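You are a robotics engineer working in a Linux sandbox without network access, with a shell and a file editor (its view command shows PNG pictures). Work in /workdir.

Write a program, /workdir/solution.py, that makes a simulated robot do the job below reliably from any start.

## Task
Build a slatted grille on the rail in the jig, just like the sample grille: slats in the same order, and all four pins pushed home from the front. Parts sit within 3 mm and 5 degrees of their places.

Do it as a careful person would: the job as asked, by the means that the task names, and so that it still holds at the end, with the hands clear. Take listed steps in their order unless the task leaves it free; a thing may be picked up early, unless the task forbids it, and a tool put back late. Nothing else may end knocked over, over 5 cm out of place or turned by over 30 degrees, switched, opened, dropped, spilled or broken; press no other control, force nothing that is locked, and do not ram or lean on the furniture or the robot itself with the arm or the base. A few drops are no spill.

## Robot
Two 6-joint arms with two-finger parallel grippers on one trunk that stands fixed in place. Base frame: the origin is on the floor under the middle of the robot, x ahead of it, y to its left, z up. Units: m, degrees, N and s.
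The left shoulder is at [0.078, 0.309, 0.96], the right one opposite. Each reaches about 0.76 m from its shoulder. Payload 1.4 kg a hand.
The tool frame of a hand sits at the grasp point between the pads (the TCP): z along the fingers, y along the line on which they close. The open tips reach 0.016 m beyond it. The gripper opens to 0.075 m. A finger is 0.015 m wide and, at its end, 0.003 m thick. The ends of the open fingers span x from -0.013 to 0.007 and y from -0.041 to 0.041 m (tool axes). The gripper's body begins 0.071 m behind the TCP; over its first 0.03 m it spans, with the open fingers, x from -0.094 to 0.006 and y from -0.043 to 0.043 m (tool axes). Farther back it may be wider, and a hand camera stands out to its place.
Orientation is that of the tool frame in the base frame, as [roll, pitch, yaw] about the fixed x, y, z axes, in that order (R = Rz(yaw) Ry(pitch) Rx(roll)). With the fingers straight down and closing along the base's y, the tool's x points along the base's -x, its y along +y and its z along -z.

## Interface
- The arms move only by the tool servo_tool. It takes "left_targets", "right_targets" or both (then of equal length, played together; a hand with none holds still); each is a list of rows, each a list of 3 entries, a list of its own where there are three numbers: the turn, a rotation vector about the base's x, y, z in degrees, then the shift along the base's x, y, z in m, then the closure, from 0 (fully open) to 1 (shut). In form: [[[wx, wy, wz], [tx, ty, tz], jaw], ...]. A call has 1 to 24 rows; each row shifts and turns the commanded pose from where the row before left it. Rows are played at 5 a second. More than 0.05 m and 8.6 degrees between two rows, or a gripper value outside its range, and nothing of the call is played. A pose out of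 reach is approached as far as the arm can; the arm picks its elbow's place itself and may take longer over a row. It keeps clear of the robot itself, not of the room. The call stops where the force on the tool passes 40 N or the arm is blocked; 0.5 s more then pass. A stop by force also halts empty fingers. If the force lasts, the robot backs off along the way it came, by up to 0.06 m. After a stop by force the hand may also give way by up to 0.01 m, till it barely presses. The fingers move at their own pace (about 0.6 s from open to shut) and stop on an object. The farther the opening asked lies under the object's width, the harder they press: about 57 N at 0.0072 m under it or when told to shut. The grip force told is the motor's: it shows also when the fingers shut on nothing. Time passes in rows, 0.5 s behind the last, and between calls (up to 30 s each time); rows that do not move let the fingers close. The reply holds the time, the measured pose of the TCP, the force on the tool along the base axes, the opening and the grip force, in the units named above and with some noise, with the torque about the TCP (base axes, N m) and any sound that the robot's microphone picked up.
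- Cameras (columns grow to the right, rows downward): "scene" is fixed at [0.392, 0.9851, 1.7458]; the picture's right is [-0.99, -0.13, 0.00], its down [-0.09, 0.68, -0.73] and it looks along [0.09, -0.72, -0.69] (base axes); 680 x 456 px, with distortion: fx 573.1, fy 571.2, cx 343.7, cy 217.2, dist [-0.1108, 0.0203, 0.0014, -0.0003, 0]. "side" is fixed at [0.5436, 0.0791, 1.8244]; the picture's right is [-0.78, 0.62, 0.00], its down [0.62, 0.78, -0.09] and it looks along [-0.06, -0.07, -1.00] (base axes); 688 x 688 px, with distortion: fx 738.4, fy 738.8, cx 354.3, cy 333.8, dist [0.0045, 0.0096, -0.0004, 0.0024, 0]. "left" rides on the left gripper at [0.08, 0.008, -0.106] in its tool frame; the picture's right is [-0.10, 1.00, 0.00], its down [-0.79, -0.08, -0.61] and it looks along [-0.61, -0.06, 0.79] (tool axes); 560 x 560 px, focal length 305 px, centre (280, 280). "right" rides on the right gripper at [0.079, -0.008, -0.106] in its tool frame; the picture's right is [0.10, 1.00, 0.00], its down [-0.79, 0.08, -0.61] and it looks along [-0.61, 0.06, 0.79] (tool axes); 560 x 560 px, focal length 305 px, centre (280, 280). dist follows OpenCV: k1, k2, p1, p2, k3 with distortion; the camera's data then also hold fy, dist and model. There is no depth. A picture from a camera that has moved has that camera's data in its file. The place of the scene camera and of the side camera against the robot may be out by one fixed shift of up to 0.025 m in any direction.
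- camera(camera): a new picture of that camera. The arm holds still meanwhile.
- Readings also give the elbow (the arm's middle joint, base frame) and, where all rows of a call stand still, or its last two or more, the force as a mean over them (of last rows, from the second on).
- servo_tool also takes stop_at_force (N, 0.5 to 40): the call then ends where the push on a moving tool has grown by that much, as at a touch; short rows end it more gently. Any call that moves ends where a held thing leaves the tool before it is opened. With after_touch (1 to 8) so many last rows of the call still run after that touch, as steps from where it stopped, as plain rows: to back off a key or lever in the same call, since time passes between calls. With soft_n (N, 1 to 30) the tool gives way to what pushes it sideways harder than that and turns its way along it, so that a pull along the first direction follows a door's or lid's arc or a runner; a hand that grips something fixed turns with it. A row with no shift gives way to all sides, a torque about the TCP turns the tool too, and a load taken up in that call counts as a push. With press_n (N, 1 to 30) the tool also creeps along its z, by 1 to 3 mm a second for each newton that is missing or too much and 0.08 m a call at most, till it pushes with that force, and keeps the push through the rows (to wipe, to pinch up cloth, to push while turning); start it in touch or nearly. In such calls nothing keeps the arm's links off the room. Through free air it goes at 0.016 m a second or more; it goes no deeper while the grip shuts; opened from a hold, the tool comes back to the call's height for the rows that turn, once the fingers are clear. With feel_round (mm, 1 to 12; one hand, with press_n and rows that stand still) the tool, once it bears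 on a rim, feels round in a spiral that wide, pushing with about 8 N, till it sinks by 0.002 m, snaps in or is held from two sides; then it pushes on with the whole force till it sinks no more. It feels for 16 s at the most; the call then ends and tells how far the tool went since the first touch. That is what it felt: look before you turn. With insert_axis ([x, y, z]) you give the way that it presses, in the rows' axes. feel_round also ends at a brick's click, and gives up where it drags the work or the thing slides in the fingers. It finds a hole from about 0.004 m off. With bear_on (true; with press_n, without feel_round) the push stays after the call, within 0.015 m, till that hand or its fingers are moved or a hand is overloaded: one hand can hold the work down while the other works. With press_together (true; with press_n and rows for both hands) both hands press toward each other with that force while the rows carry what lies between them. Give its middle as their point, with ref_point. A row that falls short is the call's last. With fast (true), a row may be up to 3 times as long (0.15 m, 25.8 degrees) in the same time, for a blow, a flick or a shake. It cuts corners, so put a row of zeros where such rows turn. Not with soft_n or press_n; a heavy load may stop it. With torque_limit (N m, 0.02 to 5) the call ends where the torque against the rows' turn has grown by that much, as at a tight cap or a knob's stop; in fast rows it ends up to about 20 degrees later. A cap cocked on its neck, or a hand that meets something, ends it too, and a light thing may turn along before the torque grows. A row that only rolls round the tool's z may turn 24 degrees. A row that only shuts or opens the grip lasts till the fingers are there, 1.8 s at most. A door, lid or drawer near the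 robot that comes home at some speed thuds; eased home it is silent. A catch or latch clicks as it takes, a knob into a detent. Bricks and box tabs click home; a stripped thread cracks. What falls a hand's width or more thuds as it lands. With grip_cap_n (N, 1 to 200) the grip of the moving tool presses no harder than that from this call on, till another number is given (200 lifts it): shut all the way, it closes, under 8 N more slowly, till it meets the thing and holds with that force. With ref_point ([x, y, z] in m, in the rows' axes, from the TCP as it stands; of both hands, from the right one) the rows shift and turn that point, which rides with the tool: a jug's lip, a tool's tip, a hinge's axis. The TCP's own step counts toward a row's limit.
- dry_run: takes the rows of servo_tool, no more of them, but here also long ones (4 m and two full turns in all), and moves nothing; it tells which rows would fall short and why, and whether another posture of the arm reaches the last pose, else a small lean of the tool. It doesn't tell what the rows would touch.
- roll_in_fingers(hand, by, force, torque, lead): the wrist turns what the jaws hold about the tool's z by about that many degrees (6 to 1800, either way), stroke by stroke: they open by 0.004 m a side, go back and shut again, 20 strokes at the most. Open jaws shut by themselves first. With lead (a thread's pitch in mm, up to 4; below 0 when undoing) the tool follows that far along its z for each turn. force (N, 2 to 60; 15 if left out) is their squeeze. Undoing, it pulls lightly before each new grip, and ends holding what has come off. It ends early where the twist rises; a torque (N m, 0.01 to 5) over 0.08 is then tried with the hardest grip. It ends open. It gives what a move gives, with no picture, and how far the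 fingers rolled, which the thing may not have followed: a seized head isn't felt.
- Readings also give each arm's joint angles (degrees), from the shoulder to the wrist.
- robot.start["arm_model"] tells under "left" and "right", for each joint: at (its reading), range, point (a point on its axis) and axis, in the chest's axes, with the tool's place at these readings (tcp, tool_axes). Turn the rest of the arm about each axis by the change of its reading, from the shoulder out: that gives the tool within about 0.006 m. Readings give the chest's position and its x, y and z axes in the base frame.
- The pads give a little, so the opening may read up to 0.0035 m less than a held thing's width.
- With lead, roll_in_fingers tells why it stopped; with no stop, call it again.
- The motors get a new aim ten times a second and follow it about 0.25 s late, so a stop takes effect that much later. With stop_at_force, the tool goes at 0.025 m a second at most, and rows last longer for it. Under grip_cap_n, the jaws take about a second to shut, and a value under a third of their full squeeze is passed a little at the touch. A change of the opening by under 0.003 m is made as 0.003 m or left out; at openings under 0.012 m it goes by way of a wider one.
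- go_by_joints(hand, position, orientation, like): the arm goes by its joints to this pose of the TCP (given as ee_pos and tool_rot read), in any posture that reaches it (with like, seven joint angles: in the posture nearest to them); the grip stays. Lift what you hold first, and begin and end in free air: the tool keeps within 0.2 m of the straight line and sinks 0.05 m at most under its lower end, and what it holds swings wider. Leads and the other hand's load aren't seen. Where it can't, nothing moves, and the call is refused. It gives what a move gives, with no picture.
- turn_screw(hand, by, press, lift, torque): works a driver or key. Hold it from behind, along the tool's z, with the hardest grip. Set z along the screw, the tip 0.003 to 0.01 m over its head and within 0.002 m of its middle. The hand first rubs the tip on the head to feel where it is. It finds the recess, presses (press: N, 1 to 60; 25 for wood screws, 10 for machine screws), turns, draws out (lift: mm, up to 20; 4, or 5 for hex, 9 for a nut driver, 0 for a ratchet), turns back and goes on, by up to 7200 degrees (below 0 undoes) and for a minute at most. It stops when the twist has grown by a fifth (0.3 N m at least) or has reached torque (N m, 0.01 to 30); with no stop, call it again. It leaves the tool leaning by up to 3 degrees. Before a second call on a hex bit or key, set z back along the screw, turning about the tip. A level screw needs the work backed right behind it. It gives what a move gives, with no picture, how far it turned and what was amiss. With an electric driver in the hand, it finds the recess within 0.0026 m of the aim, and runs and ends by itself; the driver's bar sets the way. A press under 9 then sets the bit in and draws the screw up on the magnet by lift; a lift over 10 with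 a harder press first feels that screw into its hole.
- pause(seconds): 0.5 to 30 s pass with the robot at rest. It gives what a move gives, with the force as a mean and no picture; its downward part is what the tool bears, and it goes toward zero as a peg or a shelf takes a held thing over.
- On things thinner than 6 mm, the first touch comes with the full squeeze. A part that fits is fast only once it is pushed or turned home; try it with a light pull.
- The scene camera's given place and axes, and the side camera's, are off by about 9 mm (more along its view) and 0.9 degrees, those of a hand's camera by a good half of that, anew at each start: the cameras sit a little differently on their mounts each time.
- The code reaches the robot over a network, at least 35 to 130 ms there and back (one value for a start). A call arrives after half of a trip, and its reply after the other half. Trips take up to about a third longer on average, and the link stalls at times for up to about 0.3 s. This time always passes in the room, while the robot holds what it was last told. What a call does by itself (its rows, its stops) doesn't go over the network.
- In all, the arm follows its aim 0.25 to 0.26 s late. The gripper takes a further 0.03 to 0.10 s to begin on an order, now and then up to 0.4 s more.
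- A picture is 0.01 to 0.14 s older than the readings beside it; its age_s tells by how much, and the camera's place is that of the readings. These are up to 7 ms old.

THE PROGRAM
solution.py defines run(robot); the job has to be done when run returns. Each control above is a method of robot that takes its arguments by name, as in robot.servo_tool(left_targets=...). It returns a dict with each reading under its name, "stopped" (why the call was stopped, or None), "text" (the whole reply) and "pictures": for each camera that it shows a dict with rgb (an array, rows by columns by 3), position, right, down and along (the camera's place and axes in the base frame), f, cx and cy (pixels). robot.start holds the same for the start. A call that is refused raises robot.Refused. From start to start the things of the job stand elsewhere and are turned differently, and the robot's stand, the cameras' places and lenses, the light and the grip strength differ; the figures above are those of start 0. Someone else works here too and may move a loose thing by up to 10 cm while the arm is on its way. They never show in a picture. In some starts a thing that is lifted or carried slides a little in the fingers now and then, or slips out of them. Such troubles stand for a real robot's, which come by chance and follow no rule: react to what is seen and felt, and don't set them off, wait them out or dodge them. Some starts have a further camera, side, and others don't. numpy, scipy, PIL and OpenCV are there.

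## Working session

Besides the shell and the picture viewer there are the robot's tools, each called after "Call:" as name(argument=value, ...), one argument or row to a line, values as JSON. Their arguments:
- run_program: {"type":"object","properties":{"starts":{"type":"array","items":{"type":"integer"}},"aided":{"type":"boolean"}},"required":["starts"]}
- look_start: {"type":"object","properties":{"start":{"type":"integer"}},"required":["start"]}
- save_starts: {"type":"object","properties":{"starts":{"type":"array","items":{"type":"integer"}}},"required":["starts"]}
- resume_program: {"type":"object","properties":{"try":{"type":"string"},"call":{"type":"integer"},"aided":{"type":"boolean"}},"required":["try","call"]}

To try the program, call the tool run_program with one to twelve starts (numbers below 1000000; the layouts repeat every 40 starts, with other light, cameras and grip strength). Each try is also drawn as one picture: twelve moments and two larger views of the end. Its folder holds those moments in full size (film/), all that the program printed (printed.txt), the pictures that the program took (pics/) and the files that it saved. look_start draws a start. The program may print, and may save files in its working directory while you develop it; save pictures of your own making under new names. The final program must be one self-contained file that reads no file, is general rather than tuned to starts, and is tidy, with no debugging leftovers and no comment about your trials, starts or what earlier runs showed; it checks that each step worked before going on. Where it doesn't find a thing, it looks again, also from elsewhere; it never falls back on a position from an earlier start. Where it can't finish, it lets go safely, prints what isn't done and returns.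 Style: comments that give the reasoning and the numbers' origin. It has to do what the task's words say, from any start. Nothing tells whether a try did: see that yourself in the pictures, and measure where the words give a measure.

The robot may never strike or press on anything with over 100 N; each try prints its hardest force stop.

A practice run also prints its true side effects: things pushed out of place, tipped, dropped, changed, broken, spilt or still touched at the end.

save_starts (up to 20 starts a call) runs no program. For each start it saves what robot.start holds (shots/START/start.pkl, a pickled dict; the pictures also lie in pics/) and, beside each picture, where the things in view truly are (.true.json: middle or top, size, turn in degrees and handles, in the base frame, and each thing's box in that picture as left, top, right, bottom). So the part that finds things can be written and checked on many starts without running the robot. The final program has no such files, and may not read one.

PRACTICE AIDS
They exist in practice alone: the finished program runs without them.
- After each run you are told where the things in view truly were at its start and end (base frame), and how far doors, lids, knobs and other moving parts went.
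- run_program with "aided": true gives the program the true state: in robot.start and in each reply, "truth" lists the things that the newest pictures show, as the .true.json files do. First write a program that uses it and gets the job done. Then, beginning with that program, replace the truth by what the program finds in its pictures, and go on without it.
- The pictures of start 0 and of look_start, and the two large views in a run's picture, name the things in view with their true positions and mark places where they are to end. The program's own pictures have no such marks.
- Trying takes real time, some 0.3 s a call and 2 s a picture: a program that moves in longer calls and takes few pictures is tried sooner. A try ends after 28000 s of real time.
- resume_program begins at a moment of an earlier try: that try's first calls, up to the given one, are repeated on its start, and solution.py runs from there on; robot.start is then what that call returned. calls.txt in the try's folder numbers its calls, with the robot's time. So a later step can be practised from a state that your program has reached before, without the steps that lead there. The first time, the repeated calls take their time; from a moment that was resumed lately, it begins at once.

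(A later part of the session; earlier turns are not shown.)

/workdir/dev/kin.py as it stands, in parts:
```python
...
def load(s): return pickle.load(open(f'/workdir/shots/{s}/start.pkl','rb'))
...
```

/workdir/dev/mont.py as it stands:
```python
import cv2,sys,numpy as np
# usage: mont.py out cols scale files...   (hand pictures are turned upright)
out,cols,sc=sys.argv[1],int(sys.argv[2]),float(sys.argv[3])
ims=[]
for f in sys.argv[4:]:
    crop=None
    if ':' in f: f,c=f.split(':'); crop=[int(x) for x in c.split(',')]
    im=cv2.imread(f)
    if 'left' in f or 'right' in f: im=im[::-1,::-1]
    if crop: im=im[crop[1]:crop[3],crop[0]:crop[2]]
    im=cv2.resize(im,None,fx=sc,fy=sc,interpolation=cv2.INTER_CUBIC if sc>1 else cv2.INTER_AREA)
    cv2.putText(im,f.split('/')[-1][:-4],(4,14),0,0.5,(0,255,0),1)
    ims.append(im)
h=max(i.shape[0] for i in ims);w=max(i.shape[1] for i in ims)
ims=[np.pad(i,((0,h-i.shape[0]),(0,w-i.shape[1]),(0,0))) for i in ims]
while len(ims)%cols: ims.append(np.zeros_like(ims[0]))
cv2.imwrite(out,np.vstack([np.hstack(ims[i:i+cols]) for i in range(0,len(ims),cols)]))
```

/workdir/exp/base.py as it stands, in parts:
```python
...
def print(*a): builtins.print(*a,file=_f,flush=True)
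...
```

```bash
cd /workdir; cat exp/base.py exp/e3.py; python3 -c "
import pickle
D=pickle.load(open('dev/ba3.pkl','rb'))[0]
print({k:round(float(v),2) for k,v in D.items()})
s=pickle.load(open('shots/0/start.pkl','rb'))
print(s.keys()); print(s['arm_model'])
"
```

```text
import numpy as np, time, pickle, json
from scipy.spatial.transform import Rotation as Rot
np.set_printoptions(precision=4,suppress=True,linewidth=160)
def rv(v): return Rot.from_rotvec(v).as_matrix()
class Kin:
    def __init__(s, start, hand):
        m=start['arm_model'][hand]; idx=[0,1,3,4,5,6]
        c=np.array(start['chest position'])
        s.at=np.radians(m['at'])[idx]; s.rng=np.radians(m['range'])[idx]
        s.pt=np.array(m['point'])[idx]+c; s.ax=np.array(m['axis'])[idx]
        s.ax/=np.linalg.norm(s.ax,axis=1)[:,None]
        s.tcp=np.array(m['tcp'])+c; s.R=Rot.from_matrix(np.array(m['tool_axes']).T).as_matrix()
    def fk(s,q,full=False):
        R=np.eye(3);t=np.zeros(3);P=[];A=[]
        for i in range(6):
            P.append(R@s.pt[i]+t);A.append(R@s.ax[i])
            Ri=rv(s.ax[i]*(q[i]-s.at[i]))
            t=t+R@(s.pt[i]-Ri@s.pt[i]);R=R@Ri
        p=R@s.tcp+t
        if full: return p,R@s.R,np.array(P),np.array(A)
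        return p,R@s.R
    def jac(s,q):
        p,R,P,A=s.fk(q,True)
        return p,R,np.vstack([np.cross(A,p-P).T,A.T])
    def ik(s,p,R,q0=None,it=60):
        q=(s.at if q0 is None else q0).copy()
        for k in range(it):
            pp,RR,J=s.jac(q)
            e=np.r_[p-pp,0.2*Rot.from_matrix(R@RR.T).as_rotvec()]
            if np.linalg.norm(e)<1e-5:break
            J[3:]*=0.2
            d=np.linalg.solve(J.T@J+1e-4*np.eye(6),J.T@e)
            d*=min(1,0.4/np.abs(d).max())
            q=np.clip(q+d,s.rng[:,0],s.rng[:,1])
        return q,np.linalg.norm(e),np.degrees(np.min(np.minimum(q-s.rng[:,0],s.rng[:,1]-q)))
DOWN=np.diag([-1.,1,-1])
def ori(pitch=0,yaw=0,roll=0):
    return rv([0,0,np.radians(yaw)])@rv([0,-np.radians(pitch),0])@DOWN@rv([0,0,np.radians(roll)])
import builtins
_f=open('out.txt','w')
def print(*a): builtins.print(*a,file=_f,flush=True)
class Bot:
    def __init__(s,robot):
        s.robot=robot; s.r=robot.start; s.log=[]
        s.cmd={h:s.pose(h) for h in('left','right')}; s.jaw={'left':0,'right':0}
        s.K={h:Kin(robot.start,h) for h in s.cmd}
        w=[t['centre'] for t in robot.start['truth'] if t['name']=='walnut pin']
        s.o=np.array([w[0][0]-.265,max(p[1] for p in w)-.3375,.74]).round(3)
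        s.truth=robot.start['truth']
    def pose(s,h):
        r=s.r; return np.array(r[h+'_ee_pos']),Rot.from_euler('xyz',r[h+'_tool_rot'],degrees=True).as_matrix()
    def q(s,h): return np.radians(s.r[h+'_joint angles'])[[0,1,3,4,5,6]]
    def rows(s,h,rw,**k):
        s.r=r=s.robot.servo_tool(**{h+'_targets':rw},**k)
        p,R=s.cmd[h]
        for w,d,j in rw: p=p+d; R=rv(np.radians(w))@R; s.jaw[h]=j
        s.cmd[h]=(p,R)
        pm,Rm=s.pose(h)
        print(' ->',r['time_s'],h,pm-s.o,'err',((pm-p)*1e3).round(1),np.degrees(Rot.from_matrix(Rm@R.T).as_rotvec()).round(1),r[h+'_wrist_force'],r[h+'_gripper_width'],r[h+'_grasp_force'],r['stopped'])
        if r['stopped']: s.cmd[h]=s.pose(h)
        return r
    def go(s,h,p,R,jaw=None,step=.03,hold=0,**k):
        p=s.o+p
        q,e,m=s.K[h].ik(p,R,s.q(h))
        if e>1e-3 or m<3: print('unreachable',h,p-s.o,e,m); return None
        p0,R0=s.cmd[h]; w=np.degrees(Rot.from_matrix(R@R0.T).as_rotvec()); d=np.array(p)-p0
        n=int(max(np.linalg.norm(w)/7,np.linalg.norm(d)/step))+1
        jaw=s.jaw[h] if jaw is None else jaw
        rw=[[(w/n).tolist(),(d/n).tolist(),jaw]]*n+[[[0,0,0],[0,0,0],jaw]]*hold
        for i in range(0,len(rw),24):
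            r=s.rows(h,rw[i:i+24],**k)
            if r['stopped']: break
        return r
    def grip(s,h,j,n=3,**k): return s.rows(h,[[[0,0,0],[0,0,0],j]]*n,**k)
    def cam(s,c):
        r=s.robot.camera(camera=c)
        s.log.append(dict(cam=c,pic=r['pictures'][c],read={k:v for k,v in s.r.items() if k not in('pictures','text')},truth=r.get('truth')))
        print('pic',len(s.log)-1,c)
    def save(s): pickle.dump(dict(log=s.log,o=s.o,start={k:v for k,v in s.robot.start.items()}),open('log.pkl','wb'))
def run(robot):
    b=Bot(robot); rng=np.random.default_rng(1); h='right'; K=b.K[h]; rec=[]
    def note(tag,qc):
        rec.append((tag,b.r['time_s'],qc,K.ik(*b.pose(h),b.q(h))[0],np.r_[b.r[h+'_wrist_force'],b.r[h+'_moment']],b.pose(h),b.cmd[h]))
    def play(qs,tag):
        p,R=b.cmd[h];rw=[]
        for q in qs:
            p1,R1=K.fk(q);rw.append([np.degrees(Rot.from_matrix(R1@R.T).as_rotvec()).tolist(),(p1-p).tolist(),b.jaw[h]]);p,R=p1,R1
        b.rows(h,rw);note(tag,qs[-1])
    b.go(h,np.array([.5,-.1,1.0])-b.o,ori(60))
    q0=K.ik(*b.cmd[h],b.q(h))[0];note('hold',q0)
    for i in range(12): play([q0],'hold')
    for a in list(np.arange(.1,1.55,.1))+list(np.arange(1.4,-.55,-.1)): play([q0+np.radians(a)],'ramp')
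    for i in range(4): play([q0+np.radians(-.5)]*10,'hold')
    for k,(amp,n,per) in enumerate([(0,12,1),(.5,12,1),(1,12,1),(.25,12,1),(.5,12,2),(1,22,1)]):
        for rep in range(6):
            q1=q0+np.radians(rng.uniform(-2,2,6));play([q1],'step')
            A=np.radians(amp)*np.linspace(1,0,n)*(-1)**np.arange(n)
            play([q1+a*np.array([1,1,-1,1,1,1]) for a in np.repeat(A,per)],f'dith{k}')
            play([q1],f'after{k}')
    pickle.dump((rec,robot.start['arm_model']),open('rec.pkl','wb'))
{'rail_l': 100.0, 'rail_t': 9.0, 'rail_h': 32.0, 'mort_y': 88.87, 'mort_w': 7.06, 'mort_t': 4.14, 'hole_y': 88.93, 'hole_z': 10.81, 'hole_r': 2.84, 'rb': 0.12, 'rp': 0.84, 'rs': 0.85, 'jb_x': 39.82, 'jb_y': 124.88, 'jb_z': 40.28, 'post_x': 13.9, 'post_y0': 100.52, 'post_y1': 121.89, 'post_z': 139.94, 'cl_x0': 9.59, 'cl_x1': 30.18, 'cl_y': 70.11, 'cl_z': 67.98, 'js_x': 28.15, 'js_y': 111.99, 'js_r': 3.63, 'rk_x': 112.2, 'rk_y': 60.19, 'rk_z': 12.15, 'rk_w': 3.43, 'rks_x': 105.98, 'rks_y': 53.88, 'rks_r': 3.35, 'pb_x': 18.44, 'pb_y': 90.19, 'pb_z': 16.39, 'pbs_x': 11.72, 'pbs_y': 83.92, 'pin_r': 6.41, 'pin_h': 9.19, 'pin_rr': 1.65, 'sh_r': 3.56, 'st_l': 89.46, 'st_w': 13.0, 'st_t': 9.0, 'tn_y0': -9.08, 'tn_y1': 5.13, 'tn_t': 3.85, 'tn_l': 111.5, 'gr_y': 4.25, 'gr_t': 3.89, 'sh_z': 100.48, 'sh_y': -2.04, 'sth_r': 3.31, 'sl_l': 81.0, 'sl_t': 3.0, 'sl_wide': 10.0, 'sl_nar': 6.5, 'sb_x': 39.25, 'sb_y': 110.06, 'sb_z': 39.25, 'sm_z': 79.61, 'br_z': 79.95}
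dict_keys(['stopped', 'text', 'time_s', 'left_ee_pos', 'left_tool_rot', 'left_wrist_force', 'left_moment', 'left_gripper_width', 'left_grasp_force', 'left_joint angles', 'left_elbow', 'right_ee_pos', 'right_tool_rot', 'right_wrist_force', 'right_moment', 'right_gripper_width', 'right_grasp_force', 'right_joint angles', 'right_elbow', 'chest position', 'chest axes', 'pictures', 'arm_model'])
{'left': {'at': [-26.74, 5.6, 0.0, 92.13, 81.54, 90.7, -26.63], 'range': [[-148.0, 173.0], [-88.0, 118.0], [0.0, 0.0], [2.0, 175.0], [-88.0, 88.0], [2.0, 178.0], [-118.0, 118.0]], 'point': [[0.06, 0.3, -0.0409], [0.0779, 0.309, 0.0], [0.0779, 0.309, 0.0], [0.1009, 0.3206, 0.2627], [0.3249, 0.4334, 0.2893], [0.361, 0.4516, 0.2158], [0.3259, 0.4344, 0.18]], 'axis': [[0.0, 0.0, -1.0], [-0.4499, 0.8931, 0.0], [0.0, 0.0, 0.0], [-0.4499, 0.8931, 0.0], [-0.4499, 0.8931, 0.0], [0.893, 0.4499, 0.0128], [-0.0059, -0.0167, 0.9998]], 'slides': [False, False, False, False, False, False, False], 'tcp': [0.2827, 0.4366, 0.0487], 'tool_axes': [[-1.0, -0.0018, -0.006], [-0.0019, 0.9999, 0.0167], [0.0059, 0.0167, -0.9998]]}, 'right': {'at': [25.13, 5.75, 0.0, 91.72, 81.83, 89.65, 25.13], 'range': [[-148.0, 173.0], [-88.0, 118.0], [0.0, 0.0], [2.0, 175.0], [-88.0, 88.0], [2.0, 178.0], [-118.0, 118.0]], 'point': [[0.06, -0.3, -0.0409], [0.0781, -0.2915, 0.0], [0.0781, -0.2915, 0.0], [0.1021, -0.2802, 0.2627], [0.3291, -0.1738, 0.2903], [0.3656, -0.1567, 0.2168], [0.3302, -0.1731, 0.181]], 'axis': [[0.0, 0.0, 1.0], [-0.4246, 0.9054, 0.0], [0.0, 0.0, 0.0], [-0.4246, 0.9054, 0.0], [-0.4246, 0.9054, 0.0], [-0.9053, -0.4246, -0.0121], [0.0084, 0.0106, -0.9999]], 'slides': [False, False, False, False, False, False, False], 'tcp': [0.2873, -0.1717, 0.0496], 'tool_axes': [[-1.0, 0.0001, -0.0084], [0.0, 0.9999, 0.0106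], [0.0084, 0.0106, -0.9999]]}}
```

View /workdir/start0/pics/000_scene.png

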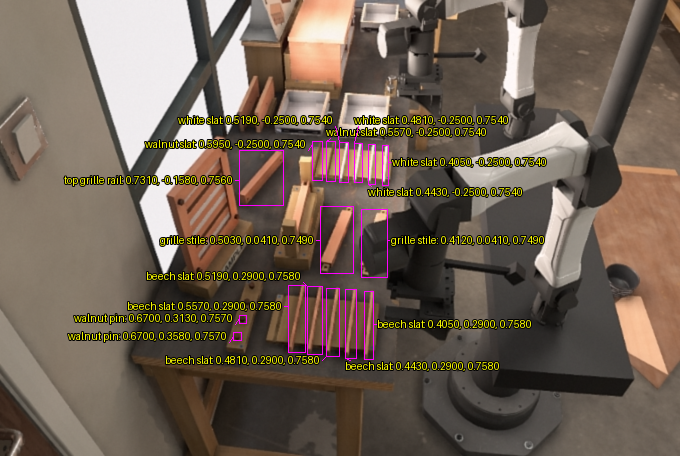

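View /workdir/start0/pics/000_side.png

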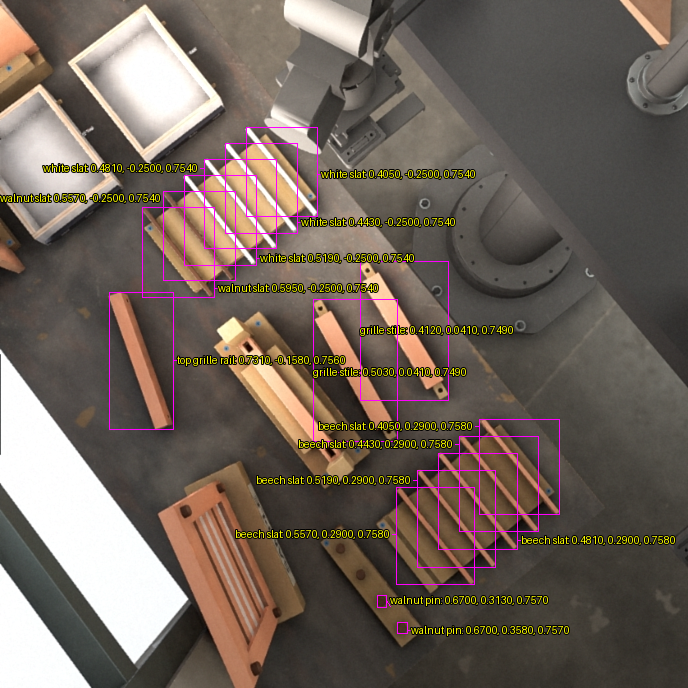

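```bash
cd /workdir; ls runs runs/005_start2/pics | head -80 | tr '\n' ' '; cat exp/e2.py; python3 dev/mont.py dev/a.png 3 0.9 runs/005_start2/pics/{009,015,034,037,052,054}_*.png
```

```text
runs: 003_start2 004_start2 005_start17 005_start2 005_start25 006_start17 007_start17  runs/005_start2/pics: 000_left.json 000_left.png 000_right.json 000_right.png 000_scene.json 000_scene.png 000_side.json 000_side.png 002_left.json 002_left.png 004_left.json 004_left.png 006_left.json 006_left.png 009_left.json 009_left.png 011_left.json 011_left.png 013_left.json 013_left.png 016_left.json 016_left.png 018_left.json 018_left.png 020_left.json 020_left.png 023_left.json 023_left.png 025_left.json 025_left.png 027_left.json 027_left.png 030_left.json 030_left.png 032_left.json 032_left.png 034_left.json 034_left.png 037_left.json 037_left.png 039_left.json 039_left.png 041_left.json 041_left.png 044_left.json 044_left.png 047_left.json 047_left.png 049_left.json 049_left.png 052_left.json 052_left.png 054_left.json 054_left.png 056_left.json 056_left.png 059_left.json 059_left.png 062_right.json 062_right.png 065_right.json 065_right.png 067_right.json 067_right.png 069_right.json 069_right.png 072_right.json 072_right.png 074_right.json 074_right.png def run(robot):
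    b=Bot(robot); rng=np.random.default_rng(1)
    for h,sg in(('left',1),('right',-1)):
        other='right' if sg>0 else 'left'
        b.go(other,np.array([.3,-sg*.42,1.0])-b.o,ori(20,-sg*20))
        b.cam(h); b.grip(h,.5);b.cam(h);b.grip(h,1);b.cam(h)
        n=0
        while n<22:
            pit=rng.uniform(0,50);yaw=rng.uniform(-60,20)*sg;roll=rng.uniform(-60,60)*(rng.random()<.5)
            R=ori(pit,yaw,roll)
            p=np.array([rng.uniform(0,.22),sg*rng.uniform(-.05,.3),rng.uniform(.2,.26)])
            q,e,m=b.K[h].ik(p+b.o,R,b.q(h))
            c=p+R@[.08,0,-.106];v=np.array([.19,sg*.08,.05])-c
            if e>1e-3 or m<6 or v@R@[-.35,0,.937]/np.linalg.norm(v)<.93: continue
            b.go(h,p,R,jaw=float(n%2),hold=2); b.cam(h); n+=1
        b.go(h,np.array([.35,sg*.3,1.02])-b.o,ori(30))
    # look at the other hand
    b.go('right',np.array([.4,-.12,1.1])-b.o,ori(55,90),jaw=0)
    for j,R in((0,ori(90)),(1,ori(90,0,90)),(0,ori(90,0,90)),(0,ori(90,0,-90)),(0,ori(90,-60,0))):
        b.go('left',np.array([.47,.1,1.1])-b.o,R,jaw=j,hold=2); b.cam('right')
    b.save()[ WARN:0@0.020] global loadsave.cpp:275 findDecoder imread_('runs/005_start2/pics/015_*.png'): can't open/read file: check file path/integrity
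Traceback (most recent call last):
  File "/workdir/dev/mont.py", line 11, in <module>
    im=cv2.resize(im,None,fx=sc,fy=sc,interpolation=cv2.INTER_CUBIC if sc>1 else cv2.INTER_AREA)
cv2.error: OpenCV(4.12.0) /io/opencv/modules/imgproc/src/resize.cpp:4208: error: (-215:Assertion failed) !ssize.empty() in function 'resize'
```

View /workdir/dev/a.png

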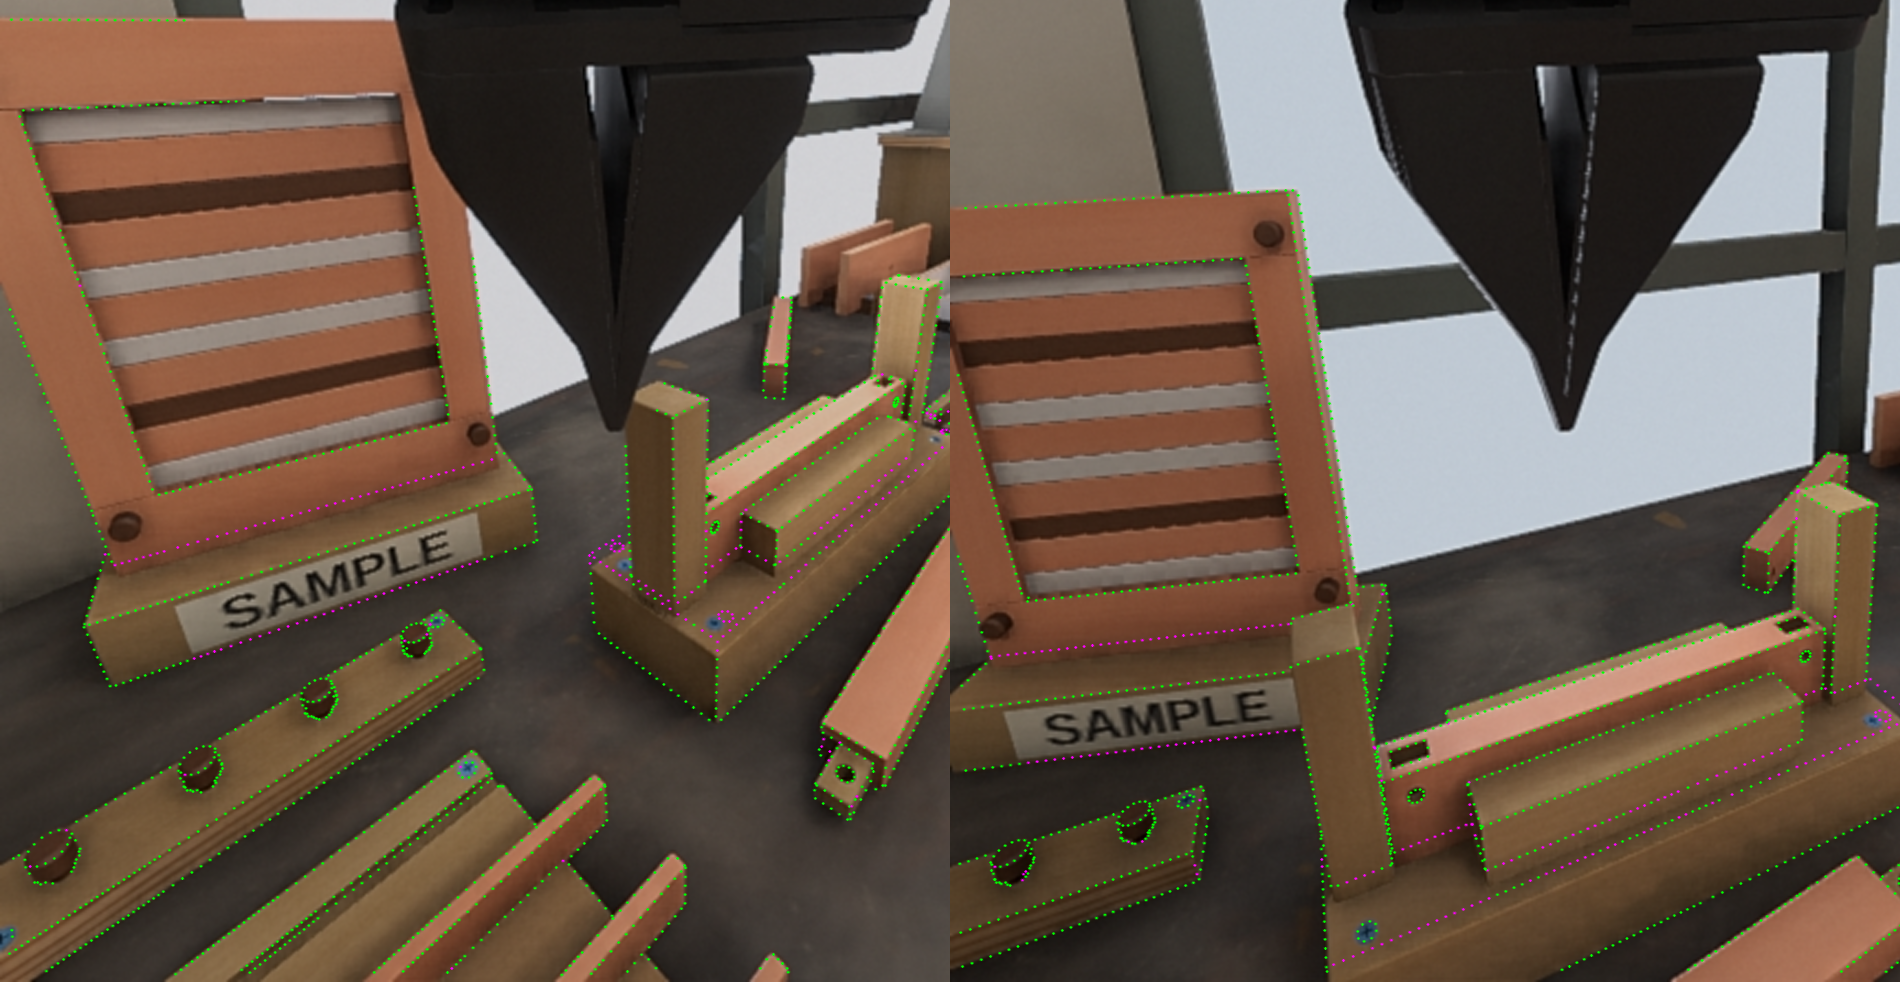

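```bash
cd /workdir; F=$(ls runs/005_start2/pics/*.png | tail -5); python3 dev/mont.py dev/a.png 3 1.0 $F start0/pics/000_left.png
```

```text
(no output)
```

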